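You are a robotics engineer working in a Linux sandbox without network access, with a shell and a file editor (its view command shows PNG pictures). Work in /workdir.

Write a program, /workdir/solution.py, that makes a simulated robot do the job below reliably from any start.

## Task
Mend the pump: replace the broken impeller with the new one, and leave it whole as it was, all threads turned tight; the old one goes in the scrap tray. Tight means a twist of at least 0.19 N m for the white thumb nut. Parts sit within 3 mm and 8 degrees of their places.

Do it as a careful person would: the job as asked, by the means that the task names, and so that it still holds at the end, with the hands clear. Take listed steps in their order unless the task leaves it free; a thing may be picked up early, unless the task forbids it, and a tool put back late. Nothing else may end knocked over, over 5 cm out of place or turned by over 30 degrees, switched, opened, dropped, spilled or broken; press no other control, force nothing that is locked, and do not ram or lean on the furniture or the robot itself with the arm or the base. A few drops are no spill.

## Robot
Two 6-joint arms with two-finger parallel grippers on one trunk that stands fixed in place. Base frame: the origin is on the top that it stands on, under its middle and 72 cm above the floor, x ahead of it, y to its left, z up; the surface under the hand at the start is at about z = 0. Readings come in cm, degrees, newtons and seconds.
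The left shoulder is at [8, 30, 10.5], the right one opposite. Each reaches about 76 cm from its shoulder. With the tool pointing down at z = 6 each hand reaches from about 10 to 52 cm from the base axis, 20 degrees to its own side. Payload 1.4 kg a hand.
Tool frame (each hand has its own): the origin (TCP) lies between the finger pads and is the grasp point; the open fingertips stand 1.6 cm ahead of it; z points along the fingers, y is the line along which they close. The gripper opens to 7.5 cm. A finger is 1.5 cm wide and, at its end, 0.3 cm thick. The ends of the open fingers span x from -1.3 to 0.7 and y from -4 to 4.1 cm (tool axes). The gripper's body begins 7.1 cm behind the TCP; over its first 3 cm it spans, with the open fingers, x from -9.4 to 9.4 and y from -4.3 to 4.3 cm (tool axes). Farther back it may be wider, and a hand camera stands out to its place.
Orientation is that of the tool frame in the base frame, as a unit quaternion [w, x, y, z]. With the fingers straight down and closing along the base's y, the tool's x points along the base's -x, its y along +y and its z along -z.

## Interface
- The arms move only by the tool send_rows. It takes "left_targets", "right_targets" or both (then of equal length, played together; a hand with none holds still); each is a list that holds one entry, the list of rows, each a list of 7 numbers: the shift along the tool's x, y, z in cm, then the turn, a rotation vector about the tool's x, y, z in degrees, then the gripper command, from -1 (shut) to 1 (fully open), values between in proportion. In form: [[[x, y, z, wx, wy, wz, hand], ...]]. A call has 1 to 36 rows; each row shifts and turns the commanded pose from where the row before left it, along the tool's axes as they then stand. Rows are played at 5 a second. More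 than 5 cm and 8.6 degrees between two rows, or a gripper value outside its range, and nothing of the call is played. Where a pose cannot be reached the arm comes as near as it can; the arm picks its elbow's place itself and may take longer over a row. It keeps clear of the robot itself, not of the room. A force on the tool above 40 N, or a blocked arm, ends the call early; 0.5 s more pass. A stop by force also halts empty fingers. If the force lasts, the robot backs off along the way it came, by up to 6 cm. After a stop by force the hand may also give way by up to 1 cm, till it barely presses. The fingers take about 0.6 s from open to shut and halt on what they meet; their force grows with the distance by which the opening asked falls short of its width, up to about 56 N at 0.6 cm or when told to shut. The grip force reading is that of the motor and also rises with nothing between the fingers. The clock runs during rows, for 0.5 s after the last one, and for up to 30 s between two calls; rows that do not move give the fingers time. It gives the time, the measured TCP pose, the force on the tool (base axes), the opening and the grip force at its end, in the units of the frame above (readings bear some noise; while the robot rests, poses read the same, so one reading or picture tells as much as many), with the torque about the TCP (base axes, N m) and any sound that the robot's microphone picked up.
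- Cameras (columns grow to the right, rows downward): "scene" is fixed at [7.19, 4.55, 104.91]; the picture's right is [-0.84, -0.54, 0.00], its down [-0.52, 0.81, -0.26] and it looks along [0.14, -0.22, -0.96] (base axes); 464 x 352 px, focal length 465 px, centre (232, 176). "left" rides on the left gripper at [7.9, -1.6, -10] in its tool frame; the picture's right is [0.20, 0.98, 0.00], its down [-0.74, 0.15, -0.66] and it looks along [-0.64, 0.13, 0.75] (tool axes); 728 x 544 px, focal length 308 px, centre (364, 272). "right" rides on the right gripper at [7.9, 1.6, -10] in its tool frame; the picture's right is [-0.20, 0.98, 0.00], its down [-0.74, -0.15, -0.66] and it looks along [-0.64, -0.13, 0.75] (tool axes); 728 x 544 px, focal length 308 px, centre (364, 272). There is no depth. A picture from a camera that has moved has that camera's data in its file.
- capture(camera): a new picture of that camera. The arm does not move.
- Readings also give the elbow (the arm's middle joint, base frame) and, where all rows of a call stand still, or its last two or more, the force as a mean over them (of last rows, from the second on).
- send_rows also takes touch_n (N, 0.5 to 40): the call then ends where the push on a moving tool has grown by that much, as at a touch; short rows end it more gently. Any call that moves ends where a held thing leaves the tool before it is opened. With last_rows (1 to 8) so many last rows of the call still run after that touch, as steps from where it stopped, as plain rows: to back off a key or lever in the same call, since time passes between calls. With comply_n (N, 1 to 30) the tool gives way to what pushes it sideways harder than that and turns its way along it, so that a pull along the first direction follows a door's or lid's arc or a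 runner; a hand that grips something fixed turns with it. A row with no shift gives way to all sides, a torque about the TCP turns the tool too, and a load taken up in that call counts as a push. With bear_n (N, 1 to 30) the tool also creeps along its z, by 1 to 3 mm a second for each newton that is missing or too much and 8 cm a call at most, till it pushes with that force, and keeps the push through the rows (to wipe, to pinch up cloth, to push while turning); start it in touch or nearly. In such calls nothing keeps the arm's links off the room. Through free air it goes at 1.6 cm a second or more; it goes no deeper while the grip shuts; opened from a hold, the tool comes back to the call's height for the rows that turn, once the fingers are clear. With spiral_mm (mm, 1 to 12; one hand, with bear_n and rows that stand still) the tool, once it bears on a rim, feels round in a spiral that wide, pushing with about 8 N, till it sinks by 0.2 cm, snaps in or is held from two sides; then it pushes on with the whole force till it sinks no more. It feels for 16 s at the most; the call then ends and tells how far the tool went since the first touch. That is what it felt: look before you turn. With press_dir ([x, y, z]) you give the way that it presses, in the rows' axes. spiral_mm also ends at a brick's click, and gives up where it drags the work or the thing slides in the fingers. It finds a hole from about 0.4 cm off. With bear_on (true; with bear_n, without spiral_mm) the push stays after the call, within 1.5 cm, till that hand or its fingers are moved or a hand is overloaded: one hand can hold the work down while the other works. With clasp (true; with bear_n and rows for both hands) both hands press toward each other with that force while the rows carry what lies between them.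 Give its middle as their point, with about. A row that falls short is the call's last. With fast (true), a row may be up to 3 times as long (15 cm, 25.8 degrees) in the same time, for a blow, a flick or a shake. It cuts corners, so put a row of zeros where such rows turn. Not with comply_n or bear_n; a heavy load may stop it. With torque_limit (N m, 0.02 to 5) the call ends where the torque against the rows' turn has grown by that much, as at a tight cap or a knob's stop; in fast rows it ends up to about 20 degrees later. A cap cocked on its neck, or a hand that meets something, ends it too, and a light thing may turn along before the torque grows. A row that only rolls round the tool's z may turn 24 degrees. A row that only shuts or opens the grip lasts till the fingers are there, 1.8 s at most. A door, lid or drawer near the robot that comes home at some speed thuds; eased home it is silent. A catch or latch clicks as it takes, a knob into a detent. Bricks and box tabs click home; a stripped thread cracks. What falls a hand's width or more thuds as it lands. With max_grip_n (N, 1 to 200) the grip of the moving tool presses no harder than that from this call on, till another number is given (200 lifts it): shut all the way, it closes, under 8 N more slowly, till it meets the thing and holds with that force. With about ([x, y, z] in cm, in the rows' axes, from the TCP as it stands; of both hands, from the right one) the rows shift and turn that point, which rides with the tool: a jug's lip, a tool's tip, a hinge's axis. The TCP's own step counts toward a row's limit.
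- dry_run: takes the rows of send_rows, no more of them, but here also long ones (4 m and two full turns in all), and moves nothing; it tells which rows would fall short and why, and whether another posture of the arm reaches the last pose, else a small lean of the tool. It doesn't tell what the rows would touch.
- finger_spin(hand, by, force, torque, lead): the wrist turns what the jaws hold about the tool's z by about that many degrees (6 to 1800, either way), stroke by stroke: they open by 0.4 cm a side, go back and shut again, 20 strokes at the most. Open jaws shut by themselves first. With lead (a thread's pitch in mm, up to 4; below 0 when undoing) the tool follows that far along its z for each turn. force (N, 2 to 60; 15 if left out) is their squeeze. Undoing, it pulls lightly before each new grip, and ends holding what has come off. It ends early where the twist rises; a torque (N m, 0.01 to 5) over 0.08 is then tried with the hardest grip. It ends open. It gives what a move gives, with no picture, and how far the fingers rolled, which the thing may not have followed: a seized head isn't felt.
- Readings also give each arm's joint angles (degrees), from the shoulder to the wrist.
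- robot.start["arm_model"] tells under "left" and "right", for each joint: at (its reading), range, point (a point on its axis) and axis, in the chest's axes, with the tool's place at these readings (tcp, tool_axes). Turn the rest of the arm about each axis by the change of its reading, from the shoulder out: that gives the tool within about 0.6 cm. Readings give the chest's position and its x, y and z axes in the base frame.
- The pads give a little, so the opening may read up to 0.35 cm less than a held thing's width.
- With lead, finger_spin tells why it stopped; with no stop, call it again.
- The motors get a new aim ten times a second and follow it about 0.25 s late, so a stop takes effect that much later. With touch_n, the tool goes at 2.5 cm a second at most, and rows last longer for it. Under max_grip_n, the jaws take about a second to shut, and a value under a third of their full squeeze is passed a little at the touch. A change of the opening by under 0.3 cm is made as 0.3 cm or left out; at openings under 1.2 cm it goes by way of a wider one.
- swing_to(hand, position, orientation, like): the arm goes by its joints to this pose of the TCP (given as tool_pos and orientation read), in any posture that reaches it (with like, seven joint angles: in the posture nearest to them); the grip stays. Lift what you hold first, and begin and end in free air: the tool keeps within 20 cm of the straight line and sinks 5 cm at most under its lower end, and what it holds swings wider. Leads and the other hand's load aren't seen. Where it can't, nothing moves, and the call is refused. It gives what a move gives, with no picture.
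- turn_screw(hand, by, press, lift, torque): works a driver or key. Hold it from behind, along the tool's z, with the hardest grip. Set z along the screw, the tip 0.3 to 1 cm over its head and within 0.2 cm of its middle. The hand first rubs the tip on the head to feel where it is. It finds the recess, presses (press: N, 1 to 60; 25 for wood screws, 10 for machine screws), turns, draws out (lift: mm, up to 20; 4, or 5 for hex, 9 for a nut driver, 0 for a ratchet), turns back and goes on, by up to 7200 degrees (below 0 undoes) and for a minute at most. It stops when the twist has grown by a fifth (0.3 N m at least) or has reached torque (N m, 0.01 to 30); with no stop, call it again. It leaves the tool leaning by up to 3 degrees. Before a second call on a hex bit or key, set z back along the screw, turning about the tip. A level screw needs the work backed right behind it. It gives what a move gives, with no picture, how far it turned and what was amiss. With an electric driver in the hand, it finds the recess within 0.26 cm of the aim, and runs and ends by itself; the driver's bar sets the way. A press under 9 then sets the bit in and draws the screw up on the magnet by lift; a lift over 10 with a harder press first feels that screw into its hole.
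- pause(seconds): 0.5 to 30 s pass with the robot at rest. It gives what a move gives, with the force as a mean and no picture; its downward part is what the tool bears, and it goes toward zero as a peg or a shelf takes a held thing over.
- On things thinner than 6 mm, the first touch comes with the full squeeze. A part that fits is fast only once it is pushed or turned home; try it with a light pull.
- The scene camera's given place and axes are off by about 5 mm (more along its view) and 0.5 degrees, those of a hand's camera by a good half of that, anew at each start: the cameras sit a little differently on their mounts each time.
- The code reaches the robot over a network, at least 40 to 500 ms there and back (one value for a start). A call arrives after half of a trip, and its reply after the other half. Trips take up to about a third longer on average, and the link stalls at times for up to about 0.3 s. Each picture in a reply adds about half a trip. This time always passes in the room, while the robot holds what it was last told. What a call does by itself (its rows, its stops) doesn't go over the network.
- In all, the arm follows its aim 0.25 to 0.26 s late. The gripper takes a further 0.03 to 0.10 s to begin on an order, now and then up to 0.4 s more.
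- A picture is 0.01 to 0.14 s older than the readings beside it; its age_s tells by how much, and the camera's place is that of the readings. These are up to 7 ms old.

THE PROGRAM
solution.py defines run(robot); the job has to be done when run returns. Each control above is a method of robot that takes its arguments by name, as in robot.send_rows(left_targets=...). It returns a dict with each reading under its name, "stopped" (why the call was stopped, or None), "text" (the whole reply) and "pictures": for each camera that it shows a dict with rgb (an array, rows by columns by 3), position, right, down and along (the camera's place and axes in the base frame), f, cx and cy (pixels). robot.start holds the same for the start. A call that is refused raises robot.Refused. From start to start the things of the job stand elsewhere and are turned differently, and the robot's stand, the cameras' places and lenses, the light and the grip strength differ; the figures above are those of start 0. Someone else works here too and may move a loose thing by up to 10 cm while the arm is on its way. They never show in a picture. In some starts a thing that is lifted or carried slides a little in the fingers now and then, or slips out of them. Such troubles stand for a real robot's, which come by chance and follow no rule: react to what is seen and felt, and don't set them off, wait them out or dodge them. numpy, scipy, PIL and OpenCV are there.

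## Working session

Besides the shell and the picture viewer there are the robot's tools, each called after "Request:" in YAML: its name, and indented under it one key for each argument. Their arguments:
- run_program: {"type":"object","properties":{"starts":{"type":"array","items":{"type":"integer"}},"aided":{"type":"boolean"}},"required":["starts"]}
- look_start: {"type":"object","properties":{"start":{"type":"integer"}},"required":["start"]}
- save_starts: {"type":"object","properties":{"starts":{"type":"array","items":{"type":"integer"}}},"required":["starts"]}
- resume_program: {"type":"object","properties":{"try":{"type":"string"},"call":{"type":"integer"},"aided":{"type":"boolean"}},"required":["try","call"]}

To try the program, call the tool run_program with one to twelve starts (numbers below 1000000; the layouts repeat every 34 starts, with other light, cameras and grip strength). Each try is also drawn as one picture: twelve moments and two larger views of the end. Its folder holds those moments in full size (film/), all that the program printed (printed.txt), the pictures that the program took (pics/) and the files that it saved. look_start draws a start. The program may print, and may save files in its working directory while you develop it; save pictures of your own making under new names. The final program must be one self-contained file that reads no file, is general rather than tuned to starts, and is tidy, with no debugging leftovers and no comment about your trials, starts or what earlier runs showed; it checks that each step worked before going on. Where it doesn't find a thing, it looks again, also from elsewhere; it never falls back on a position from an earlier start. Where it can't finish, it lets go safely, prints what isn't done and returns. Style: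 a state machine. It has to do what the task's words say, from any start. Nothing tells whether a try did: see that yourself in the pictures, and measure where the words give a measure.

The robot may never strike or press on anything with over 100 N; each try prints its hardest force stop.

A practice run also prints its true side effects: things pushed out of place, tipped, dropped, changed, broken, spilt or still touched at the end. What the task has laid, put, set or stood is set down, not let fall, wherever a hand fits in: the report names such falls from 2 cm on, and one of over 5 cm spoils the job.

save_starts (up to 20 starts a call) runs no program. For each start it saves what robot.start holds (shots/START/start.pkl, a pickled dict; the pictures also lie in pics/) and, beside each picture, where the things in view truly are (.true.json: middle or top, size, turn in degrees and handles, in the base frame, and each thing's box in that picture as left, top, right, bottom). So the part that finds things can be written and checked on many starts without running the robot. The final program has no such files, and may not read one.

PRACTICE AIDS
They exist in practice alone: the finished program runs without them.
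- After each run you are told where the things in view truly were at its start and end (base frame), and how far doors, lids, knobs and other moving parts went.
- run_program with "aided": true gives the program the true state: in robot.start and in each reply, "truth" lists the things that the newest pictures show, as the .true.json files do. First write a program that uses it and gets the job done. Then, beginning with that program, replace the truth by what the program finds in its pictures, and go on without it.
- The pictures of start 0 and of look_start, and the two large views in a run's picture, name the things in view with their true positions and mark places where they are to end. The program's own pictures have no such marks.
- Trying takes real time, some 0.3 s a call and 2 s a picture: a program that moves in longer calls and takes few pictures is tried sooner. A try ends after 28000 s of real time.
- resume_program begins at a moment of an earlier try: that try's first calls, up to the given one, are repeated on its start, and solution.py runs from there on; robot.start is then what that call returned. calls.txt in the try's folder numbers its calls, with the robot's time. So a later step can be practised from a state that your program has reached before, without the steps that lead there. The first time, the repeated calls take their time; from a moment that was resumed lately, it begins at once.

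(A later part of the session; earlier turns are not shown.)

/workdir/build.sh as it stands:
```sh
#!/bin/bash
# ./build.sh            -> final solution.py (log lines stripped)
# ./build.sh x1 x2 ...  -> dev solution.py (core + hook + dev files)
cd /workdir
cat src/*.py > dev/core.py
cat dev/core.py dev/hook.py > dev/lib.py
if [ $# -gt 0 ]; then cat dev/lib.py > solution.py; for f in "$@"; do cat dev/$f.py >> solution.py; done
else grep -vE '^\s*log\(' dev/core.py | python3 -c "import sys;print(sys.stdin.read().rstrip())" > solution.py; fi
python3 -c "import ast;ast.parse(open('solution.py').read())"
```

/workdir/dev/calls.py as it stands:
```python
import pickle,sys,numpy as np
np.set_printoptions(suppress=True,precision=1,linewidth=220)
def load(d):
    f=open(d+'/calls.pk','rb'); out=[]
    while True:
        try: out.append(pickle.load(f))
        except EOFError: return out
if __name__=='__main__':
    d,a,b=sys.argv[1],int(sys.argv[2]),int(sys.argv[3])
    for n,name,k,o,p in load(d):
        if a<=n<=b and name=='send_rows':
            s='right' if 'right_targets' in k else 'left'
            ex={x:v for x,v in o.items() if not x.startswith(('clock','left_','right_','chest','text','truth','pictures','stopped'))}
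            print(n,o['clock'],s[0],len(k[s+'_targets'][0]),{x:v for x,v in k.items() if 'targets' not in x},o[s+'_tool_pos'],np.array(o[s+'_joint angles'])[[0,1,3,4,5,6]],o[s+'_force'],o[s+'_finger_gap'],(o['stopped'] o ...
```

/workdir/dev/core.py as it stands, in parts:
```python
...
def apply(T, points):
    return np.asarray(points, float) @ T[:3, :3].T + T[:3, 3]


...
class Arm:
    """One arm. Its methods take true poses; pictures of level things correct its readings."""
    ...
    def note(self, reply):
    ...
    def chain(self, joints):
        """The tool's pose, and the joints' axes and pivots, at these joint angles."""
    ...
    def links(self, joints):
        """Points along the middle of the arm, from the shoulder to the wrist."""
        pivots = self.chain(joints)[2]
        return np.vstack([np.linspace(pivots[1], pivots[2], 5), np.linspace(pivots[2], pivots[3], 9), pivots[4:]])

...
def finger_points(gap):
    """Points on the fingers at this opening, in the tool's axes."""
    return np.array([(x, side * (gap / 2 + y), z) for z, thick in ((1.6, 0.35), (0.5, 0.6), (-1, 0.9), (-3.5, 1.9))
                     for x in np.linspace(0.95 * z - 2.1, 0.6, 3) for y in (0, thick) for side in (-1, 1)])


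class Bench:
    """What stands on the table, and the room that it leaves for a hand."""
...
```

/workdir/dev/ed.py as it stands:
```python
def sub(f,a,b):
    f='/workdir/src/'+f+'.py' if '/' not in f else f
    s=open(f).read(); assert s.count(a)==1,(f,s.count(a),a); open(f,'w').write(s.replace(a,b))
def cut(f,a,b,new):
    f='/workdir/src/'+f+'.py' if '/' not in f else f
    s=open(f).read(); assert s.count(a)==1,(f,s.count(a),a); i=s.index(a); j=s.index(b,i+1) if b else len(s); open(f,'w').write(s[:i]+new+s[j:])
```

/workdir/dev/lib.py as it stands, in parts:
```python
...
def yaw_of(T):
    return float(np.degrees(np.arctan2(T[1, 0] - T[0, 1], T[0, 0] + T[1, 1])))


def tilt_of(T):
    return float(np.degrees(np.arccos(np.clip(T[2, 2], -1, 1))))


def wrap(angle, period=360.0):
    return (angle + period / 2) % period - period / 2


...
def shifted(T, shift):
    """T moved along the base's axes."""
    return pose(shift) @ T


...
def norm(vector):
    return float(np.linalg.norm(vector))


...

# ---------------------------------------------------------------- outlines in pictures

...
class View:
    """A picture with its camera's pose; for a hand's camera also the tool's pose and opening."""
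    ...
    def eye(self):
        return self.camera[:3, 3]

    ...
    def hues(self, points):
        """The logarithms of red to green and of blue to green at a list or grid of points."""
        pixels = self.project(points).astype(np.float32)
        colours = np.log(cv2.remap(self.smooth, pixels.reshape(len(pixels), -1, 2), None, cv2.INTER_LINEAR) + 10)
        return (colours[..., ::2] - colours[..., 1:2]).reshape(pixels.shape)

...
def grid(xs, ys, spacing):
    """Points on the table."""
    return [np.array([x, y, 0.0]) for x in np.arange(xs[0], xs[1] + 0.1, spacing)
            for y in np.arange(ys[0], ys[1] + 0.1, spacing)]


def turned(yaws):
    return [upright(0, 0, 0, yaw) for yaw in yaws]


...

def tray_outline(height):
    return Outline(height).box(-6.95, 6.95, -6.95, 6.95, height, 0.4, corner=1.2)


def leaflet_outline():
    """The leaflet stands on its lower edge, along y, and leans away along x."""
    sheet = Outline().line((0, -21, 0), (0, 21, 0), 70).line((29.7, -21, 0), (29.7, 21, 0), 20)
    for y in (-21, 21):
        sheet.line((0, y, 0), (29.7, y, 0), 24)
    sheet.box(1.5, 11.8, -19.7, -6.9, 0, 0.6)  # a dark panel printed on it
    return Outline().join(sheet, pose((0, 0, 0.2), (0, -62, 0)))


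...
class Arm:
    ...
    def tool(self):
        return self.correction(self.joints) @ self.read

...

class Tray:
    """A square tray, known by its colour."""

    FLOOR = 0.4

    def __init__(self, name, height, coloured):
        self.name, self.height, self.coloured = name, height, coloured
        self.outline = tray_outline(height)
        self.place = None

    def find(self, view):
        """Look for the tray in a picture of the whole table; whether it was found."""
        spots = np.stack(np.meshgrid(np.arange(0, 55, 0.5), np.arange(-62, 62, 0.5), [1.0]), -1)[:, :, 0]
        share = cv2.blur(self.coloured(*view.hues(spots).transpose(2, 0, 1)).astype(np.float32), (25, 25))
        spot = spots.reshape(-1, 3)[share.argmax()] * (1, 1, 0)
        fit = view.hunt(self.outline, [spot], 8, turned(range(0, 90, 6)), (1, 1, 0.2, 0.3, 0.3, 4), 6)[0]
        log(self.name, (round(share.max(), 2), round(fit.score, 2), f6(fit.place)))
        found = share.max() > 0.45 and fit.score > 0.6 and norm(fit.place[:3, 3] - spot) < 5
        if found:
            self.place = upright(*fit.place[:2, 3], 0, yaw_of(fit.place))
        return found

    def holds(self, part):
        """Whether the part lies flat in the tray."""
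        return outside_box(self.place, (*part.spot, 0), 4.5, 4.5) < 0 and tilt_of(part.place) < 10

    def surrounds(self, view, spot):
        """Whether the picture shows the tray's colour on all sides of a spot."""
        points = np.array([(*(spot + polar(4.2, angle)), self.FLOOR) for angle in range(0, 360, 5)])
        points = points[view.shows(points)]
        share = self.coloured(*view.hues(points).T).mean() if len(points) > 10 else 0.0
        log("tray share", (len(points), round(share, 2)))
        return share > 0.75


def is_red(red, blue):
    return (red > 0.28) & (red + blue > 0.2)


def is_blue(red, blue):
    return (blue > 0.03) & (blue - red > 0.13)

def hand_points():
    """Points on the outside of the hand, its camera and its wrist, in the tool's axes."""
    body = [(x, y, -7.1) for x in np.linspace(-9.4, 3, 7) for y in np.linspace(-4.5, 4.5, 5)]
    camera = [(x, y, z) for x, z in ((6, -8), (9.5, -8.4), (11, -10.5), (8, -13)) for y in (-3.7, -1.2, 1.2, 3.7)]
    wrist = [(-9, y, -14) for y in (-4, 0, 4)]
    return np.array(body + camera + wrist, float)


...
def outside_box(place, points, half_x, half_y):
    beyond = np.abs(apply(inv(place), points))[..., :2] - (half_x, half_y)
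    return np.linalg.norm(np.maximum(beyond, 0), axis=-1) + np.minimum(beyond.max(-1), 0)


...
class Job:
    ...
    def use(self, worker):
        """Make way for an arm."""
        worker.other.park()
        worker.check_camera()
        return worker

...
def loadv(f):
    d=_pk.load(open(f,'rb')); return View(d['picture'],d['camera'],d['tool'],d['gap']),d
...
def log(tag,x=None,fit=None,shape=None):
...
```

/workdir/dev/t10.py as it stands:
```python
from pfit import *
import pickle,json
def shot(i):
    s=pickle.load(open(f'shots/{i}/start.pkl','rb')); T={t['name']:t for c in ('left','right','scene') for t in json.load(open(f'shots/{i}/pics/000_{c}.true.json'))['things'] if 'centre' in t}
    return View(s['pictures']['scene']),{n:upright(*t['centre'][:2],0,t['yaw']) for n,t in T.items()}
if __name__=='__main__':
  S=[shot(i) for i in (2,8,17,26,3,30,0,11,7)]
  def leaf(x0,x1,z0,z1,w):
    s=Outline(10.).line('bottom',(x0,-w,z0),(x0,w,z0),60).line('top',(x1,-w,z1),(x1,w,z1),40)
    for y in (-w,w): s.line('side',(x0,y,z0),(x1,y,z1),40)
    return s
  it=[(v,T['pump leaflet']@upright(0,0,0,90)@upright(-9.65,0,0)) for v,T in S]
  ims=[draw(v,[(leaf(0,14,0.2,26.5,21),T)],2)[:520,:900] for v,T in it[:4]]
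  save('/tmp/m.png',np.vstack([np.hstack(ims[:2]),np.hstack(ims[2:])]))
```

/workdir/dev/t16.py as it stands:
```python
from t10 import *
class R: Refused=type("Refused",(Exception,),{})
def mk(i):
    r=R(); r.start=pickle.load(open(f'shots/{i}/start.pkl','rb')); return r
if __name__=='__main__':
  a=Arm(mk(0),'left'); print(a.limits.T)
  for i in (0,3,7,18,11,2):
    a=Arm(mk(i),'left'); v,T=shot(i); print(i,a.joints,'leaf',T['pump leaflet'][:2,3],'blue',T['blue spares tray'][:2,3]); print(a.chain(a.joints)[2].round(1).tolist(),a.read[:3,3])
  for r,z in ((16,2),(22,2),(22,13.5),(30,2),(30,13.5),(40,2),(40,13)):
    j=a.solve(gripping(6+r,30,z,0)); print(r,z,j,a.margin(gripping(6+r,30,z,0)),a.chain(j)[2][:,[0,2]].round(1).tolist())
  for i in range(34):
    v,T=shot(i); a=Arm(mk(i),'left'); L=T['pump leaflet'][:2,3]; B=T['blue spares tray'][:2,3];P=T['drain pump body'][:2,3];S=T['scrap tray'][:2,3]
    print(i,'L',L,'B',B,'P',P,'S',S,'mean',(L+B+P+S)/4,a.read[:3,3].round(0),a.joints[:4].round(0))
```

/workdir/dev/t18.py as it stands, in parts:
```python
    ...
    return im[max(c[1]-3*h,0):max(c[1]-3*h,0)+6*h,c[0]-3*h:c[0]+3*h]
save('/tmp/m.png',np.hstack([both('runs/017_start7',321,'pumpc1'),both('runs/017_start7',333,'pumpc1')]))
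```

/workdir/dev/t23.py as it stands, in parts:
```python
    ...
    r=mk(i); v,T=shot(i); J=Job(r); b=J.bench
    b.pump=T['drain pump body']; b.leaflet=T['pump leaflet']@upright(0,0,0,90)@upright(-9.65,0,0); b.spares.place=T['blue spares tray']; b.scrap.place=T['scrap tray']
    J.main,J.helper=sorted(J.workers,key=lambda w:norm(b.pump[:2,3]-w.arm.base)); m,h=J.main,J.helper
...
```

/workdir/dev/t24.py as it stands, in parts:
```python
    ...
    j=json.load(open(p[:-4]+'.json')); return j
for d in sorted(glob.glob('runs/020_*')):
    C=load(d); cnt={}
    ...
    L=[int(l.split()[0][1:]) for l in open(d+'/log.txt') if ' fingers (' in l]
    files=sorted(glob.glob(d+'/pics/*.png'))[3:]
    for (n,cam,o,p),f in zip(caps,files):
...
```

```bash
cd /workdir; for s in 344 361 347 351; do echo == $s; grep -v fingers runs/020_start$s/log.txt | head -32 | cut -c1-150; done; python3 dev/calls.py runs/020_start361 0 30 | cut -c1-260;  python3 dev/calls.py runs/020_start347 0 45 | cut -c1-200 | grep ' l '
```

```text
== 344
== survey #0 t=0.0
  #1 scene pump [(0.68, '(23.64 -13.58 0.09 | -0.6 -0.1 -133.1)')]
  #1 scene leaflet [(0.71, '(49.11 -16.12 -0.19 | 0.3 0.0 3.8)')]
  #1 scrap tray (np.float32(0.74), 0.59, '(24.77 -39.70 -0.02 | 0.1 0.1 67.3)')
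  #1 spares tray (np.float32(0.53), 0.48, '(21.08 18.31 0.00 | -0.0 0.0 54.7)')
  #4 scrap tray (np.float32(0.88), 0.59, '(24.79 -39.67 -0.02 | 0.1 0.1 66.9)')
  #4 spares tray (np.float32(0.39), 0.35, '(-1.83 -1.01 0.00 | 0.0 0.0 -0.0)')
  #5 scrap tray (np.float32(0.85), 0.51, '(26.48 -49.38 -0.07 | 0.0 0.0 63.4)')
  #5 spares tray (np.float32(0.94), 0.36, '(41.86 -53.67 0.05 | -0.0 -0.0 25.5)')
  #6 scrap tray (np.float32(0.94), 0.82, '(24.78 -42.32 -0.23 | -0.1 -0.1 68.2)')
  #6 spares tray (np.float32(0.0), 0.35, '(0.08 -61.28 0.00 | -0.0 -0.0 5.8)')
  #9 spares tray (np.float32(0.38), 0.35, '(-1.83 -0.99 0.01 | -0.0 0.0 89.7)')
  #10 spares tray (np.float32(0.92), 0.51, '(18.89 -41.64 0.06 | -0.1 0.1 31.0)')
== 361
== survey #0 t=0.0
  #1 scene pump [(0.74, '(20.90 -10.43 -0.47 | 0.1 0.2 -135.5)')]
  #1 scene leaflet [(0.7, '(47.63 -12.15 -0.02 | 0.3 0.2 -2.0)')]
  #1 scrap tray (np.float32(0.23), 0.4, '(17.91 -41.24 -0.00 | 0.0 0.0 82.9)')
  #1 spares tray (np.float32(0.79), 0.9, '(23.15 15.11 -0.09 | 0.0 0.1 71.1)')
  #4 scrap tray (np.float32(0.71), 0.46, '(24.05 -40.10 0.00 | -0.0 0.0 8.4)')
  #5 scrap tray (np.float32(0.76), 0.82, '(23.11 -42.37 -0.10 | -0.0 -0.1 5.0)')
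  #6 scrap tray (np.float32(0.96), 0.5, '(23.60 -39.96 -0.32 | 0.1 -0.0 10.8)')
  #9 scrap tray (np.float32(0.4), 0.42, '(25.41 -34.74 0.01 | -0.0 -0.0 88.1)')
  #10 scrap tray (np.float32(0.26), 0.49, '(16.47 -63.55 0.16 | -0.0 -0.0 88.3)')
  #11 scrap tray (np.float32(0.94), 0.55, '(23.61 -41.91 -0.11 | 0.1 -0.0 16.9)')
  #14 scrap tray (np.float32(0.18), 0.49, '(24.94 -43.48 0.00 | 0.0 0.0 30.4)')
  #15 scrap tray (np.float32(0.26), 0.48, '(18.07 -63.91 0.14 | -0.0 -0.0 -2.1)')
  #16 scrap tray (np.float32(0.49), 0.5, '(25.88 -43.80 0.00 | 0.0 0.0 17.9)')
survey: the pump, the leaflet or a tray is not to be seen
== back_off #16 t=22.4
== survey #16 t=22.4
  #17 scene pump [(0.71, '(20.92 -10.42 -0.58 | 0.1 0.2 -135.4)')]
  #17 scene leaflet [(0.77, '(51.37 28.75 -0.02 | -0.0 -0.1 -3.4)')]
  #17 scrap tray (np.float32(0.18), 0.44, '(24.03 -40.59 -0.05 | 0.1 0.0 10.0)')
  #17 spares tray (np.float32(0.27), 0.37, '(22.94 14.69 0.01 | -0.0 -0.0 68.6)')
survey: the left arm was stopped: stopped in row 9 (left hand): the arm was blocked (forearm on something outside); the commanded pose is now the meas
== back_off #19 t=35.8
== survey #19 t=35.8
  #20 scene pump [(0.73, '(20.89 -10.43 -0.45 | 0.0 0.2 -135.5)')]
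  #20 scene leaflet [(0.85, '(47.58 -11.39 0.10 | -0.1 0.2 -2.2)')]
  #20 scrap tray (np.float32(0.71), 0.38, '(24.00 -40.41 -0.01 | -0.0 -0.0 4.8)')
  #20 spares tray (np.float32(0.73), 0.76, '(23.10 14.94 -0.04 | 0.0 0.0 71.3)')
  #23 scrap tray (np.float32(0.71), 0.38, '(24.03 -40.40 -0.01 | -0.0 -0.0 4.9)')
  #24 scrap tray (np.float32(0.77), 0.75, '(23.32 -42.68 -0.10 | -0.1 -0.1 4.9)')
  #25 scrap tray (np.float32(0.95), 0.5, '(23.61 -39.87 -0.45 | -0.0 0.1 8.1)')
  #28 scrap tray (np.float32(0.39), 0.4, '(25.22 -34.78 0.00 | -0.0 0.0 87.7)')
== 347
== survey #0 t=0.0
  #1 scene pump [(0.79, '(30.49 -14.01 -0.31 | -0.2 -0.4 -126.2)')]
  #1 scene leaflet [(0.73, '(47.63 -12.58 0.00 | -0.1 0.2 12.1)')]
  #1 scrap tray (np.float32(0.24), 0.4, '(28.71 -38.50 -0.00 | 0.0 0.0 2.7)')
  #1 spares tray (np.float32(0.83), 1.0, '(24.34 13.33 -0.07 | 0.0 0.1 -1.8)')
  #4 scrap tray (np.float32(0.88), 0.92, '(25.91 -38.22 -0.08 | 0.1 0.0 16.3)')
== get_ready #4 t=8.6
== back_off #18 t=38.3
== survey #18 t=38.3
  #19 scene pump [(0.82, '(30.51 -14.02 -0.39 | -0.1 -0.4 -126.1)')]
  #19 scene leaflet [(0.5, '(62.34 -28.29 -0.00 | 0.0 0.0 1.9)')]
  #19 scrap tray (np.float32(0.26), 0.41, '(20.65 -38.50 -0.00 | -0.0 0.0 2.8)')
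  #19 spares tray (np.float32(0.59), 0.71, '(24.35 13.28 -0.06 | 0.0 0.1 -1.4)')
  #22 scrap tray (np.float32(0.89), 0.92, '(25.90 -38.15 -0.08 | 0.1 0.0 16.9)')
== get_ready #22 t=50.8
== back_off #36 t=77.2
== survey #36 t=77.2
  #37 scene pump [(0.8, '(30.50 -14.02 -0.37 | -0.1 -0.4 -126.2)')]
  #37 scene leaflet [(0.58, '(44.37 28.06 -0.02 | 0.0 -0.1 -2.8)')]
  #37 scrap tray (np.float32(0.25), 0.44, '(20.86 -38.47 0.00 | -0.0 -0.0 1.4)')
  #37 spares tray (np.float32(0.59), 0.71, '(24.35 13.27 -0.08 | 0.0 0.1 88.1)')
survey: the left arm was stopped: stopped in row 7 (left hand): the arm was blocked (forearm on something outside); the commanded pose is now the meas
== back_off #39 t=89.5
== survey #39 t=89.5
  #40 scene pump [(0.76, '(30.49 -14.02 -0.30 | -0.1 -0.3 -126.0)')]
  #40 scene leaflet [(0.9, '(47.60 -12.61 0.07 | -0.3 0.2 12.0)')]
  #40 scrap tray (np.float32(0.89), 0.92, '(25.91 -38.21 -0.08 | 0.1 0.0 16.5)')
  #40 spares tray (np.float32(0.78), 0.78, '(24.35 13.28 -0.05 | 0.0 0.1 87.4)')
== get_ready #40 t=89.5
== back_off #54 t=122.7
== survey #54 t=122.7
  #55 scene pump [(0.82, '(30.49 -14.01 -0.34 | -0.1 -0.4 -126.1)')]
== 351
== survey #0 t=0.0
  #1 scene pump [(0.77, '(24.39 -13.32 -0.21 | -0.1 -0.2 -107.4)')]
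  #1 scene leaflet [(0.59, '(47.88 -13.77 0.02 | -0.0 0.0 -5.5)')]
  #1 scrap tray (np.float32(0.64), 0.57, '(22.49 -41.13 -0.04 | 0.0 0.0 57.3)')
  #1 spares tray (np.float32(0.84), 0.88, '(23.99 12.99 -0.07 | 0.0 0.1 88.3)')
  #4 scrap tray (np.float32(0.38), 0.51, '(22.05 -41.89 0.00 | 0.0 0.0 58.1)')
  #5 scrap tray (np.float32(0.86), 0.68, '(23.27 -41.77 0.14 | -0.3 -0.4 56.8)')
  #6 scrap tray (np.float32(0.9), 1.0, '(23.03 -41.42 -0.63 | 0.1 -0.1 59.1)')
== get_ready #6 t=8.3
== back_off #20 t=34.4
== survey #20 t=34.4
  #21 scene pump [(0.77, '(24.39 -13.32 -0.19 | -0.1 -0.2 -107.5)')]
  #21 scene leaflet [(0.51, '(52.14 2.30 -0.01 | -0.0 -0.0 -6.8)')]
  #21 scrap tray (np.float32(0.43), 0.52, '(22.45 -41.12 -0.02 | 0.0 0.0 57.1)')
  #21 spares tray (np.float32(0.64), 0.66, '(24.05 12.70 -0.04 | 0.0 0.0 87.3)')
  #24 scrap tray (np.float32(0.4), 0.51, '(21.70 -41.67 0.02 | -0.0 -0.0 57.4)')
  #25 scrap tray (np.float32(0.06), 0.81, '(30.40 -43.80 0.03 | 0.0 -0.0 0.1)')
  #26 scrap tray (np.float32(0.9), 1.0, '(23.01 -41.41 -0.66 | 0.1 -0.2 59.1)')
== get_ready #26 t=46.2
== back_off #40 t=69.7
== survey #40 t=69.7
  #41 scene pump [(0.78, '(24.39 -13.32 -0.19 | -0.0 -0.2 -107.4)')]
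  #41 scene leaflet [(0.51, '(52.12 2.29 0.01 | 0.0 -0.1 -6.8)')]
  #41 scrap tray (np.float32(0.42), 0.54, '(22.45 -41.12 -0.02 | 0.0 0.0 57.3)')
  #41 spares tray (np.float32(0.82), 0.77, '(24.04 12.55 -0.10 | -0.0 0.1 -1.0)')
  #44 scrap tray (np.float32(0.4), 0.54, '(21.84 -41.81 0.04 | -0.0 -0.0 56.5)')
  #45 scrap tray (np.float32(0.07), 0.58, '(26.14 -33.36 -0.03 | 0.0 0.0 18.4)')
  #46 scrap tray (np.float32(0.9), 0.97, '(23.02 -41.43 -0.60 | 0.1 -0.1 59.3)')
== get_ready #46 t=81.0
== back_off #60 t=104.5
== survey #60 t=104.5
  #61 scene pump [(0.78, '(24.39 -13.32 -0.19 | -0.1 -0.2 -107.5)')]
2 8.0 r 14 {} [23.33, -39.9, 14.92] [-30.   -6.3 104.9  81.1  89.9   0.5] [1.7, 0.0, 1.1] 7.49  {"right joints allow a turn about the tool's z of": [120.0, -120.0]}
3 13.0 l 22 {} [20.11, 15.75, 15.01] [ 45.1  -6.  104.5  81.2  89.8   0.1] [-0.7, 2.0, -2.7] 7.49  {"left joints allow a turn about the tool's z of": [120.0, -120.0]}
7 16.5 r 11 {} [25.97, -29.66, 15.02] [  0.6  -6.1 104.6  81.3  89.6   0.2] [-0.7, 0.2, -0.1] 7.49  {"right joints allow a turn about the tool's z of": [120.0, -130.0]}
8 18.9 l 9 {} [15.96, 12.59, 15.04] [ 60.1  -6.1 104.6  81.2  89.8   0. ] [-0.6, 1.3, 0.5] 7.49  {"left joints allow a turn about the tool's z of": [120.0, -120.0]}
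12 22.4 r 11 {} [23.31, -19.82, 15.16] [ 30.1  -5.9 104.1  81.6  89.5  -0.1] [-2.3, -0.8, -2.3] 7.49  {"right joints allow a turn about the tool's z of": [120.0, -130.0]}
13 24.5 l 8 {} [15.99, 12.61, 15.04] [ 60.   -6.1 104.6  81.2  89.8   0. ] [0.0, -1.2, 0.0] 7.49  {"left joints allow a turn about the tool's z of": [120.0, -120.0]}
18 35.8 r 15 {} [23.12, -39.77, 15.09] [-29.7  -6.3 104.7  81.8  90.2   0.7] [-1.9, 1.0, -2.0] 7.49  {"right joints allow a turn about the tool's z of": [120.0, -120.0]}
19 38.1 l 16 {} [20.36, 20.55, 14.92] [ 32.9 -12.5 110.1  81.8  89.7   0.7] [0.8, -0.8, 1.3] 7.49 stopped in row 9 (left hand): the arm was blocked (forearm o {"left joints allow a turn about the tool's z of": [130.0, -130.0], 'the left forearm leant on someth
21 46.8 r 8 {} [22.97, -39.78, 15.06] [-29.9  -6.4 104.9  82.   90.2   0.8] [0.9, -0.3, 1.4] 7.49  {"right joints allow a turn about the tool's z of": [120.0, -130.0], 'hardest press of base, trunk or arm so far': '55 N', 'stops so far': 1}
22 49.1 l 9 {} [19.83, 16.01, 15.03] [ 45.3  -6.4 105.   81.7  90.1   0.5] [-1.2, 1.7, -1.6] 7.49  {"left joints allow a turn about the tool's z of": [130.0, -120.0], 'hardest press of base, trunk or arm so far': '55 N', 'stops so far': 1}
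26 52.6 r 11 {} [25.67, -29.87, 15.01] [  0.2  -5.9 104.6  82.1  89.9   0.1] [-2.4, 0.5, -0.9] 7.49  {"right joints allow a turn about the tool's z of": [120.0, -130.0], 'hardest press of base, trunk or arm so far': '55 N', 'stops so far': 1}
27 55.0 l 9 {} [15.84, 12.9, 14.99] [ 60.3  -6.3 104.9  81.6  90.4   0.3] [-0.3, 0.8, 0.0] 7.49  {"left joints allow a turn about the tool's z of": [120.0, -120.0], 'hardest press of base, trunk or arm so far': '55 N', 'stops so far': 1}
3 14.0 l 22 {} [18.84, 14.56, 14.92] [ 49.7  -6.2 104.9  80.8  89.4   0. ] [-0.9, 1.8, -1.6] 7.5  {"left joints allow a turn about the tool's z of": [120.0, -120.0]}
6 20.0 l 9 {} [18.05, 17.74, 14.97] [ 45.  -12.2 109.8  82.1  89.5   0. ] [1.3, -2.8, 1.4] 7.5  {"left joints allow a turn about the tool's z of": [130.0, -130.0]}
21 53.3 l 8 {} [20.07, 15.79, 15.06] [ 45.   -6.  104.5  81.4  89.6  -0.1] [-0.7, 1.2, -1.1] 7.5  {"left joints allow a turn about the tool's z of": [120.0, -120.0]}
24 59.1 l 8 {} [18.06, 17.76, 15.08] [ 44.9 -11.9 109.4  82.6  89.6   0. ] [1.5, -1.8, 2.3] 7.5  {"left joints allow a turn about the tool's z of": [130.0, -130.0]}
39 91.7 l 12 {} [19.53, 21.57, 15.29] [ 32.  -11.3 109.2  85.9  90.   -0.5] [-4.7, -3.5, -0.3] 7.5 stopped in row 7 (left hand): the arm was blocked (forearm o {"left joints allow a turn about the too
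42 104.5 l 9 {} [18.74, 17.19, 14.75] [ 45.4 -13.1 110.5  79.3  90.3   0. ] [0.6, -1.6, 1.1] 7.5  {"left joints allow a turn about the tool's z of": [130.0, -130.0], 'hardest press of base, trunk or a
```

```bash
cd /workdir; cat > dev/t25.py <<'E'
from t16 import *
from calls import load
for d,n,i in (('runs/020_start341',117,1),('runs/020_start340',391,0),('runs/019_start7',251,7),('runs/019_start7',229,7),('runs/019_start7',320,7)):
    o=[c for c in load(d) if c[0]==n][0][3]; r=mk(i); A={}
    print(d,n)
    for s in ('right','left'):
        a=Arm(r,s); a.note(o); A[s]=a; print('  ',s,a.read[:3,3],a.joints,'pivots',a.chain(a.joints)[2][2:].round(0).tolist())
    R_,L_=A['right'],A['left']; H=Bench.HAND
    P={s:dict(links=a.links(a.joints),hand=apply(a.read,H),fing=apply(a.read,finger_points(a.gap))) for s,a in A.items()}
    for k in P['right']:
        for m in P['left']:
            D=cdist(P['right'][k],P['left'][m]); j=np.unravel_index(D.argmin(),D.shape)
            if D.min()<14: print('     ',k,m,D.min().round(1),j[0],j[1],P['right'][k][j[0]],P['left'][m][j[1]])
import glob
for f in sorted(glob.glob('shots/*/start.pkl'),key=lambda f:int(f.split('/')[1]))[:40]:
    s=pickle.load(open(f,'rb')); print(f.split('/')[1],s['left_tool_pos'],np.round(s['left_joint angles']),s['right_tool_pos'],np.round(s['right_joint angles']))
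E
python3 dev/t25.py
```

```text
runs/020_start341 117
   right [24.4  8.7 10.3] [ 63.4  35.9  61.1  81.1 101.7  83.3] pivots [[14.0, -14.0, 32.0], [25.0, 8.0, 35.0], [27.0, 12.0, 28.0], [26.0, 8.0, 24.0]]
   left [21.6 23.9 14.9] [ 19.9 -12.6 110.4  82.7  88.6   0.3] pivots [[2.0, 31.0, 36.0], [26.0, 23.0, 39.0], [30.0, 21.0, 31.0], [26.0, 23.0, 28.0]]
      links links 10.7 14 14 [26.9 11.8 27.6] [29.7 21.4 31.5]
      links hand 6.1 14 51 [26.9 11.8 27.6] [28.9 17.4 28.9]
      links fing 11.6 14 38 [26.9 11.8 27.6] [25.5 18.9 18.4]
      hand links 12.6 53 14 [31.3 10.3 25.9] [29.7 21.4 31.5]
      hand hand 5.4 50 30 [15.8 15.7 21.4] [17.3 20.8 22.1]
      hand fing 5.7 29 38 [23.7 13.7 17.1] [25.5 18.9 18.4]
      fing hand 9.9 39 0 [29.7 10.  14.9] [29.  16.7 22. ]
      fing fing 8.5 47 38 [24.2 12.  13.6] [25.5 18.9 18.4]
runs/020_start340 391
   right [15.  -1.9 10.8] [ 71.    6.3 100.5  74.5  73.1 -89.7] pivots [[8.0, -25.0, 37.0], [16.0, -2.0, 35.0], [17.0, 2.0, 28.0], [15.0, -1.0, 25.0]]
   left [17.3 14.8 15. ] [ 51.  -13.9 110.5  77.2  88.    2.9] pivots [[3.0, 33.0, 36.0], [19.0, 14.0, 39.0], [22.0, 10.0, 32.0], [20.0, 13.0, 28.0]]
      links links 10.6 14 14 [17.   2.  27.9] [22.  10.3 32.4]
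      links hand 6.0 14 51 [17.   2.  27.9] [19.7  7.  30. ]
      links fing 11.1 14 38 [17.   2.  27.9] [18.1  8.8 19.2]
      hand links 12.0 51 15 [12.2  3.8 26.7] [19.7 12.9 28.4]
      hand hand 6.8 20 0 [17.5  2.2 17.9] [19.9  5.6 23.2]
      hand fing 6.5 15 38 [15.6  2.9 18.5] [18.1  8.8 19.2]
      fing hand 10.0 38 10 [12.4  3.4 15.7] [17.2  8.7 22.8]
      fing fing 8.3 42 38 [15.2  2.4 14.8] [18.1  8.8 19.2]
runs/019_start7 251
   right [36.8  1.6  5.6] [ 50.   38.8  67.7  70.4  86.7 -76.1] pivots [[18.0, -16.0, 31.0], [34.0, 3.0, 30.0], [37.0, 7.0, 23.0], [34.0, 4.0, 19.0]]
   left [23.  18.  14.3] [ 35.1  -6.3 106.1  78.   89.9  -0.4] pivots [[5.0, 31.0, 37.0], [26.0, 16.0, 38.0], [29.0, 14.0, 31.0], [26.0, 16.0, 28.0]]
      links links 11.3 13 14 [34.1  3.5 29.9] [29.3 13.6 31.3]
      links hand 8.7 15 0 [34.4  4.1 19. ] [27.8  9.1 21.8]
      links fing 12.2 15 38 [34.4  4.1 19. ] [25.2 12.1 18. ]
      hand links 12.2 52 15 [31.6  7.7 20.2] [26.2 15.8 27.6]
      hand hand 4.2 53 0 [28.4  5.4 20. ] [27.8  9.1 21.8]
      hand fing 7.7 53 38 [28.4  5.4 20. ] [25.2 12.1 18. ]
      fing hand 13.9 37 0 [31.6  4.2  9.3] [27.8  9.1 21.8]
      fing fing 13.4 37 38 [31.6  4.2  9.3] [25.2 12.1 18. ]
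runs/019_start7 229
   right [ 39.9 -41.    2.1] [ -1.7  43.4  80.2  75.6 114.9 -48.3] pivots [[26.0, -31.0, 30.0], [50.0, -31.0, 21.0], [51.0, -31.0, 13.0], [46.0, -33.0, 11.0]]
   left [23.  18.  14.3] [ 35.1  -6.3 106.1  78.   89.9  -0.4] pivots [[5.0, 31.0, 37.0], [26.0, 16.0, 38.0], [29.0, 14.0, 31.0], [26.0, 16.0, 28.0]]
runs/019_start7 320
   right [27.8 -9.6  6.5] [ 57.6  22.9  96.3  82.4 130.3 100.6] pivots [[13.0, -20.0, 35.0], [26.0, 1.0, 28.0], [26.0, 2.0, 20.0], [26.0, -3.0, 19.0]]
   left [23.  18.  14.3] [ 35.1  -6.3 106.1  78.   89.9  -0.4] pivots [[5.0, 31.0, 37.0], [26.0, 16.0, 38.0], [29.0, 14.0, 31.0], [26.0, 16.0, 28.0]]
      links links 13.6 13 14 [25.6  0.9 28.1] [29.3 13.6 31.3]
      links hand 7.9 14 0 [26.1  1.7 19.8] [27.8  9.1 21.8]
      links fing 10.6 14 38 [26.1  1.7 19.8] [25.2 12.1 18. ]
      hand hand 11.1 53 0 [30.8 -1.6 21.4] [27.8  9.1 21.8]
      hand fing 13.0 50 26 [19.6  3.5  9.6] [24.  14.2 15.4]
0 [39.6, 29.99, 10.8] [  0. -23.   0. 143.   3.  91.   1.] [39.96, -29.66, 13.07] [ 0. 25.  0. 73. 82. 90.  1.]
1 [30.14, 24.12, 13.68] [11.  4.  0. 98. 78. 90. 11.] [40.0, -29.7, 13.06] [ 0. 25.  0. 73. 82. 90.  1.]
2 [39.93, 29.67, 13.0] [ 0. 25.  0. 73. 82. 90.  1.] [40.0, -29.65, 13.1] [ 0. 25.  0. 73. 82. 90.  1.]
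3 [30.1, 24.06, 12.98] [ 12.   4.   0. 100.  76.  89.  11.] [39.94, -29.6, 13.06] [ 0. 25.  0. 73. 82. 89.  1.]
4 [30.49, 29.66, 12.62] [  1. -50.   0. 149.  25.  90.   1.] [39.99, -29.58, 13.07] [ 0. 25.  0. 73. 82. 89.  1.]
5 [30.09, 24.14, 13.84] [11.  4.  0. 98. 78. 90. 11.] [39.9, -29.67, 13.16] [ 0. 25.  0. 73. 82. 90.  1.]
6 [30.16, 24.13, 13.0] [ 11.   4.   0. 100.  76.  90.  11.] [39.97, -29.69, 13.08] [ 0. 25.  0. 73. 82. 90.  1.]
7 [30.5, 29.65, 12.62] [  1. -50.   0. 149.  25.  90.   1.] [39.93, -29.64, 13.09] [ 0. 25.  0. 73. 82. 90.  1.]
8 [40.01, 29.59, 11.43] [ 0. 24.  0. 77. 78. 90.  1.] [39.9, -29.71, 13.07] [ 0. 25.  0. 73. 82. 90.  1.]
9 [30.08, 24.12, 14.45] [12.  4.  0. 96. 80. 90. 11.] [39.96, -29.66, 13.06] [ 0. 25.  0. 73. 82. 90.  1.]
10 [30.15, 24.13, 12.99] [ 11.   4.   0. 100.  76.  90.  11.] [39.95, -29.66, 13.09] [ 0. 25.  0. 73. 82. 90.  1.]
11 [30.47, 29.66, 12.59] [  1. -50.   0. 149.  25.  90.   1.] [39.93, -29.67, 13.09] [ 0. 25.  0. 73. 82. 90.  1.]
12 [30.54, 29.7, 13.15] [  0. -50.   0. 148.  26.  90.   1.] [39.95, -29.66, 13.07] [ 0. 25.  0. 73. 82. 90.  1.]
13 [30.49, 29.62, 12.57] [  1. -50.   0. 149.  24.  90.   1.] [39.95, -29.62, 13.07] [ 0. 25.  0. 73. 82. 90.  1.]
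14 [30.13, 24.08, 12.98] [ 12.   4.   0. 100.  76.  89.  11.] [40.0, -29.68, 13.06] [ 0. 25.  0. 73. 82. 90.  1.]
15 [30.58, 29.66, 13.32] [  1. -50.   0. 148.  26.  90.   1.] [39.96, -29.75, 13.07] [ 0. 25.  0. 73. 82. 90. -0.]
16 [30.49, 29.65, 12.61] [  1. -50.   0. 149.  25.  90.   1.] [39.97, -29.59, 13.08] [ 0. 25.  0. 73. 82. 89.  1.]
17 [39.97, 29.67, 13.2] [ 0. 25.  0. 72. 82. 90.  1.] [39.91, -29.7, 13.05] [ 0. 25.  0. 73. 82. 90.  1.]
18 [30.51, 29.68, 12.64] [  1. -50.   0. 149.  25.  90.   1.] [39.9, -29.67, 13.09] [ 0. 25.  0. 73. 82. 90.  1.]
19 [30.48, 29.67, 12.66] [  1. -50.   0. 149.  25.  90.   1.] [39.95, -29.61, 13.06] [ 0. 25.  0. 73. 82. 89.  1.]
20 [30.55, 29.68, 12.69] [  0. -50.   0. 149.  25.  90.   1.] [39.92, -29.69, 13.09] [ 0. 25.  0. 73. 82. 90.  1.]
21 [30.59, 29.68, 13.45] [  1. -50.   0. 147.  26.  90.   1.] [39.73, -29.59, 12.99] [ 0. 25.  0. 73. 83. 89.  1.]
22 [39.95, 29.59, 12.68] [ 0. 25.  0. 74. 81. 90.  1.] [39.94, -29.68, 13.06] [ 0. 25.  0. 73. 82. 90.  1.]
23 [30.48, 29.64, 13.0] [  1. -50.   0. 148.  25.  90.   1.] [39.94, -29.59, 13.08] [ 0. 25.  0. 73. 82. 89.  1.]
24 [30.1, 24.15, 12.98] [ 12.   4.   0. 100.  76.  90.  11.] [39.98, -29.71, 13.07] [ 0. 25.  0. 73. 82. 90.  1.]
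25 [30.5, 29.65, 12.68] [  1. -50.   0. 149.  25.  90.   1.] [39.94, -29.63, 13.06] [ 0. 25.  0. 73. 82. 90.  1.]
26 [39.97, 29.6, 13.04] [ 0. 25.  0. 73. 82. 89.  1.] [39.93, -29.67, 13.06] [ 0. 25.  0. 73. 82. 90.  1.]
27 [30.1, 24.17, 12.98] [ 11.   4.   0. 100.  76.  90.  11.] [39.95, -29.68, 13.07] [ 0. 25.  0. 73. 82. 90.  1.]
28 [30.09, 24.11, 13.75] [12.  4.  0. 98. 78. 90. 11.] [40.0, -29.66, 13.07] [ 0. 25.  0. 73. 82. 90.  1.]
29 [30.07, 24.14, 12.96] [ 11.   4.   0. 100.  76.  89.  11.] [39.99, -29.69, 13.06] [ 0. 25.  0. 73. 82. 90.  1.]
30 [39.92, 29.62, 13.02] [ 0. 25.  0. 73. 82. 90.  1.] [39.95, -29.65, 13.05] [ 0. 25.  0. 73. 82. 89.  1.]
31 [30.11, 24.19, 12.99] [ 11.   4.   0. 100.  76.  90.  11.] [39.96, -29.67, 13.08] [ 0. 25.  0. 73. 82. 90.  1.]
32 [30.52, 29.67, 12.54] [  1. -50.   0. 149.  24.  90.   1.] [39.95, -29.63, 13.09] [ 0. 25.  0. 73. 82. 89.  1.]
33 [30.48, 29.65, 12.6] [  1. -50.   0. 149.  25.  90.   1.] [39.94, -29.68, 13.04] [ 0. 25.  0. 73. 82. 89.  0.]
34 [39.59, 29.84, 10.78] [  0. -23.   0. 143.   3.  90.  -0.] [39.97, -29.65, 13.06] [ 0. 25.  0. 73. 82. 90.  1.]
35 [30.13, 24.14, 13.67] [11.  4.  0. 98. 78. 90. 11.] [39.97, -29.7, 13.08] [ 0. 25.  0. 73. 82. 90.  1.]
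37 [30.12, 24.07, 12.97] [ 12.   4.   0. 100.  76.  89.  11.] [39.97, -29.61, 13.07] [ 0. 25.  0. 73. 82. 90.  1.]
51 [39.98, 29.67, 13.23] [ 0. 25.  0. 72. 82. 90.  1.] [39.91, -29.71, 13.06] [ 0. 25.  0. 73. 82. 90.  1.]
52 [30.49, 29.68, 12.64] [  1. -50.   0. 149.  25.  90.   1.] [39.92, -29.65, 13.09] [ 0. 25.  0. 73. 82. 90.  1.]
60 [39.98, 29.61, 13.01] [ 0. 25.  0. 73. 82. 89.  1.] [39.92, -29.67, 13.05] [ 0. 25.  0. 73. 82. 90.  1.]
```

View /workdir/runs/020_start341/film.png

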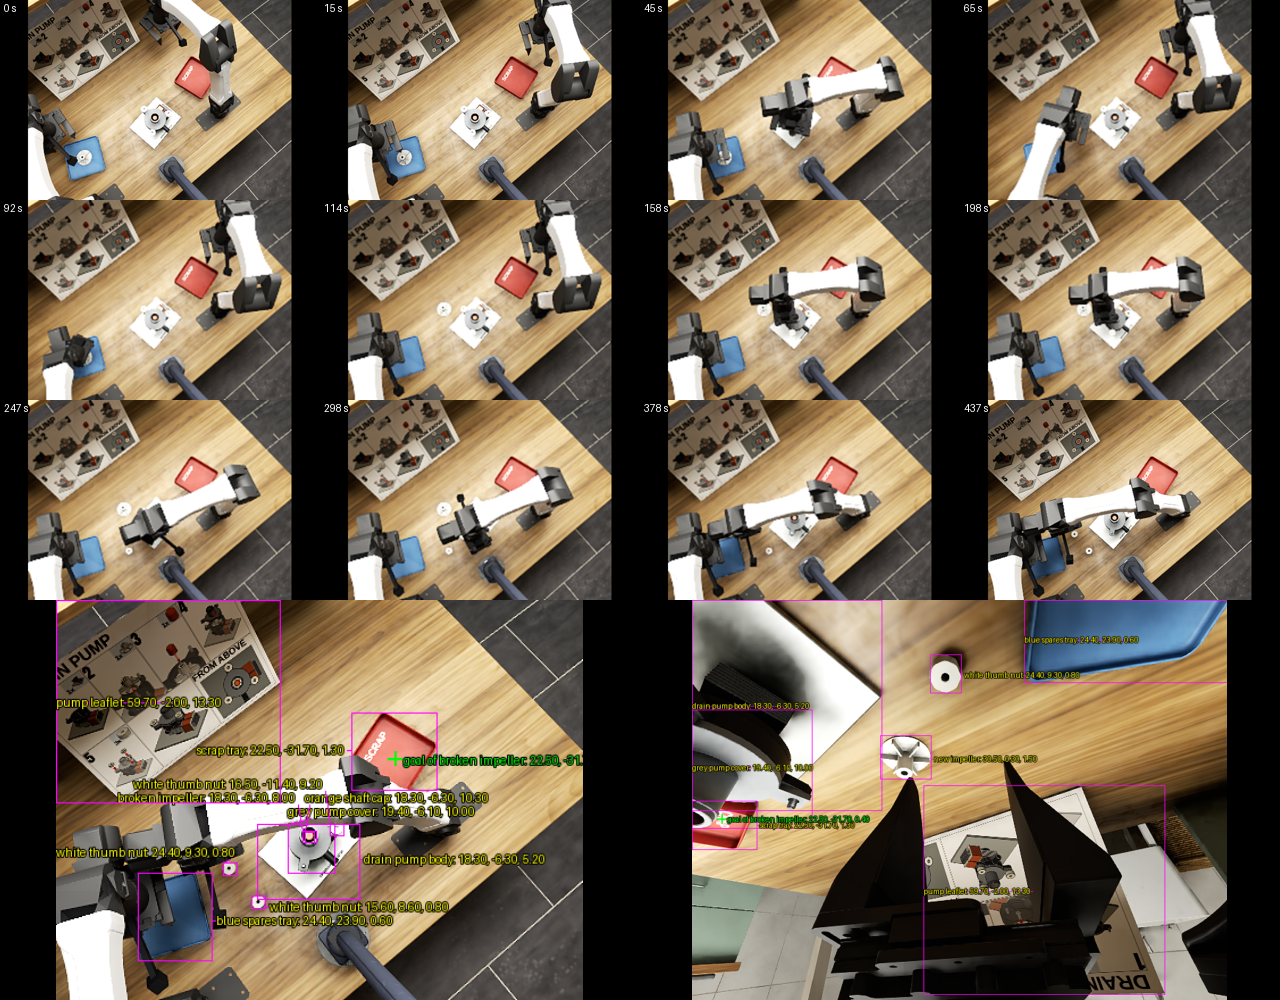

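```bash
cd /workdir; cat > dev/t26.py <<'E'
from lib import *
import glob,json,pickle,sys,time
from calls import load
from PIL import Image
def pictures():
    for f in sorted(glob.glob('shots/*/start.pkl'),key=lambda f:int(f.split('/')[1])):
        i=f.split('/')[1]; s=pickle.load(open(f,'rb'))
        T={t['name']:t for c in ('left','right','scene') for t in json.load(open(f'shots/{i}/pics/000_{c}.true.json'))['things'] if 'centre' in t}
        for c in ('scene','left','right'): yield f's{i}{c[0]}',c,View(s['pictures'][c]),T
    for d in sorted(glob.glob('runs/020_*')):
        C=load(d); T={}
        for n,name,k,o,p in C[:40]:
            for t in o.get('truth') or []:
                if 'centre' in t: T.setdefault(t['name'],t)
        caps=[(n,k['camera'],o,p) for n,name,k,o,p in C if name=='capture']
        files=sorted(glob.glob(d+'/pics/*.png'))[3:]
        for (n,cam,o,p),f in zip(caps,files):
            if n<30: yield f'{d[-3:]}#{n}{cam[0]}',cam,View(dict(p[cam],rgb=np.array(Image.open(f).convert('RGB')))),T
        for f in sorted(glob.glob(d+'/v*_load.pkl')):
            v,_=loadv(f)
            if norm(v.tool[:2,3]-T['scrap tray']['centre'][:2])<4 and v.tool[2,3]<9: yield f'{d[-3:]}{f.split("/")[-1][:4]}','hover',v,T
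if __name__=='__main__':
    B=Bench(); R=[]
    import lib
    last=[None]
    lib.log=lambda tag,x=None,*a: last.__setitem__(0,x)
    for name,cam,v,T in pictures():
        for tray,tn in ((B.scrap,'scrap tray'),(B.spares,'blue spares tray')):
            if tn not in T: continue
            ok=tray.find(v); sc,sh,P=last[0]
            R.append((name,cam,tray.name,sc,sh,norm(P[:2,3]-T[tn]['centre'][:2]),wrap(yaw_of(P)-T[tn]['yaw'],90),ok))
    pickle.dump(R,open('/tmp/R.pk','wb'))
E
python3 - <<'E'
import sys; sys.path.insert(0,'dev')
from ed import *
cut('e_bench','class Tray:','def hand_points','''class Tray:
    """A square tray, known by its colour."""

    FLOOR = 0.4

    def __init__(self, name, height, coloured):
        self.name, self.height, self.coloured = name, height, coloured
        self.place = None

    def find(self, view):
        """Look in a picture for a square of the tray's colour with bare table round it; whether it was found."""
        def cells(xs, ys):
            return np.stack(np.meshgrid(np.arange(*xs, 0.5), np.arange(*ys, 0.5), [0.7 * self.height]), -1)[:, :, 0]

        spots = cells((-2, 55), (-64, 64))
        red, blue = view.hues(spots).transpose(2, 0, 1)
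        own = self.coloured(red, blue) & (np.linalg.norm(spots - view.eye, axis=2) < 2.2 * view.eye[2])
        evidence = np.where(own, 1.0, -1.0 * (red - blue > 0.4))
        matches = []
        for turn in turned(range(0, 90, 5)):
            beyond = outside_box(turn, cells((-12, 12.5), (-12, 12.5)), 7, 7)
            match = cv2.filter2D(evidence, -1, np.where(beyond < 0, 1.0, -1.0 * (beyond < 1.5))) / (beyond < 0).sum()
            matches.append((match.max(), shifted(turn, spots.reshape(-1, 3)[match.argmax()] * (1, 1, 0))))
        score, place = max(matches, key=lambda match: match[0])
        share = own[outside_box(place, spots, 7, 7) < 0].mean()
        log(self.name, (round(float(score), 2), round(float(share), 2), place))
        found = score > 0.7 and share > 0.45
        if found:
            self.place = place
        return found

    def holds(self, part):
        """Whether the part lies flat in the tray."""
        return outside_box(self.place, (*part.spot, 0), 4.5, 4.5) < 0 and tilt_of(part.place) < 10


def is_red(red, blue):
    return (red > 0.28) & (red + blue > 0.2)


def is_blue(red, blue):
    return (blue > 0.03) & (blue - red > 0.13)


''')
cut('c_shapes','def tray_outline','def leaflet_outline','')
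E
./build.sh xa; time python3 dev/t26.py; python3 - <<'E'
import pickle,numpy as np,matplotlib
R=pickle.load(open('/tmp/R.pk','rb'))
matplotlib.use('Agg'); import matplotlib.pyplot as P
f,A=P.subplots(2,4,figsize=(16,8))
for i,t in enumerate(('scrap tray','spares tray')):
    for j,c in enumerate(('scene','left','right','hover')):
        r=np.array([x[3:7] for x in R if x[2]==t and x[1]==c]).reshape(-1,4)
        A[i,j].scatter(r[:,0],np.minimum(r[:,2],10),c=r[:,1],vmin=0,vmax=1,cmap='jet',s=14); A[i,j].set_title(t+' '+c); A[i,j].grid()
P.tight_layout(); P.savefig('/tmp/m.png',dpi=80)
E
```

```text
real	0m21.571s
user	0m21.267s
sys	0m0.280s
Traceback (most recent call last):
  File "<stdin>", line 1, in <module>
ModuleNotFoundError: No module named 'matplotlib'
```

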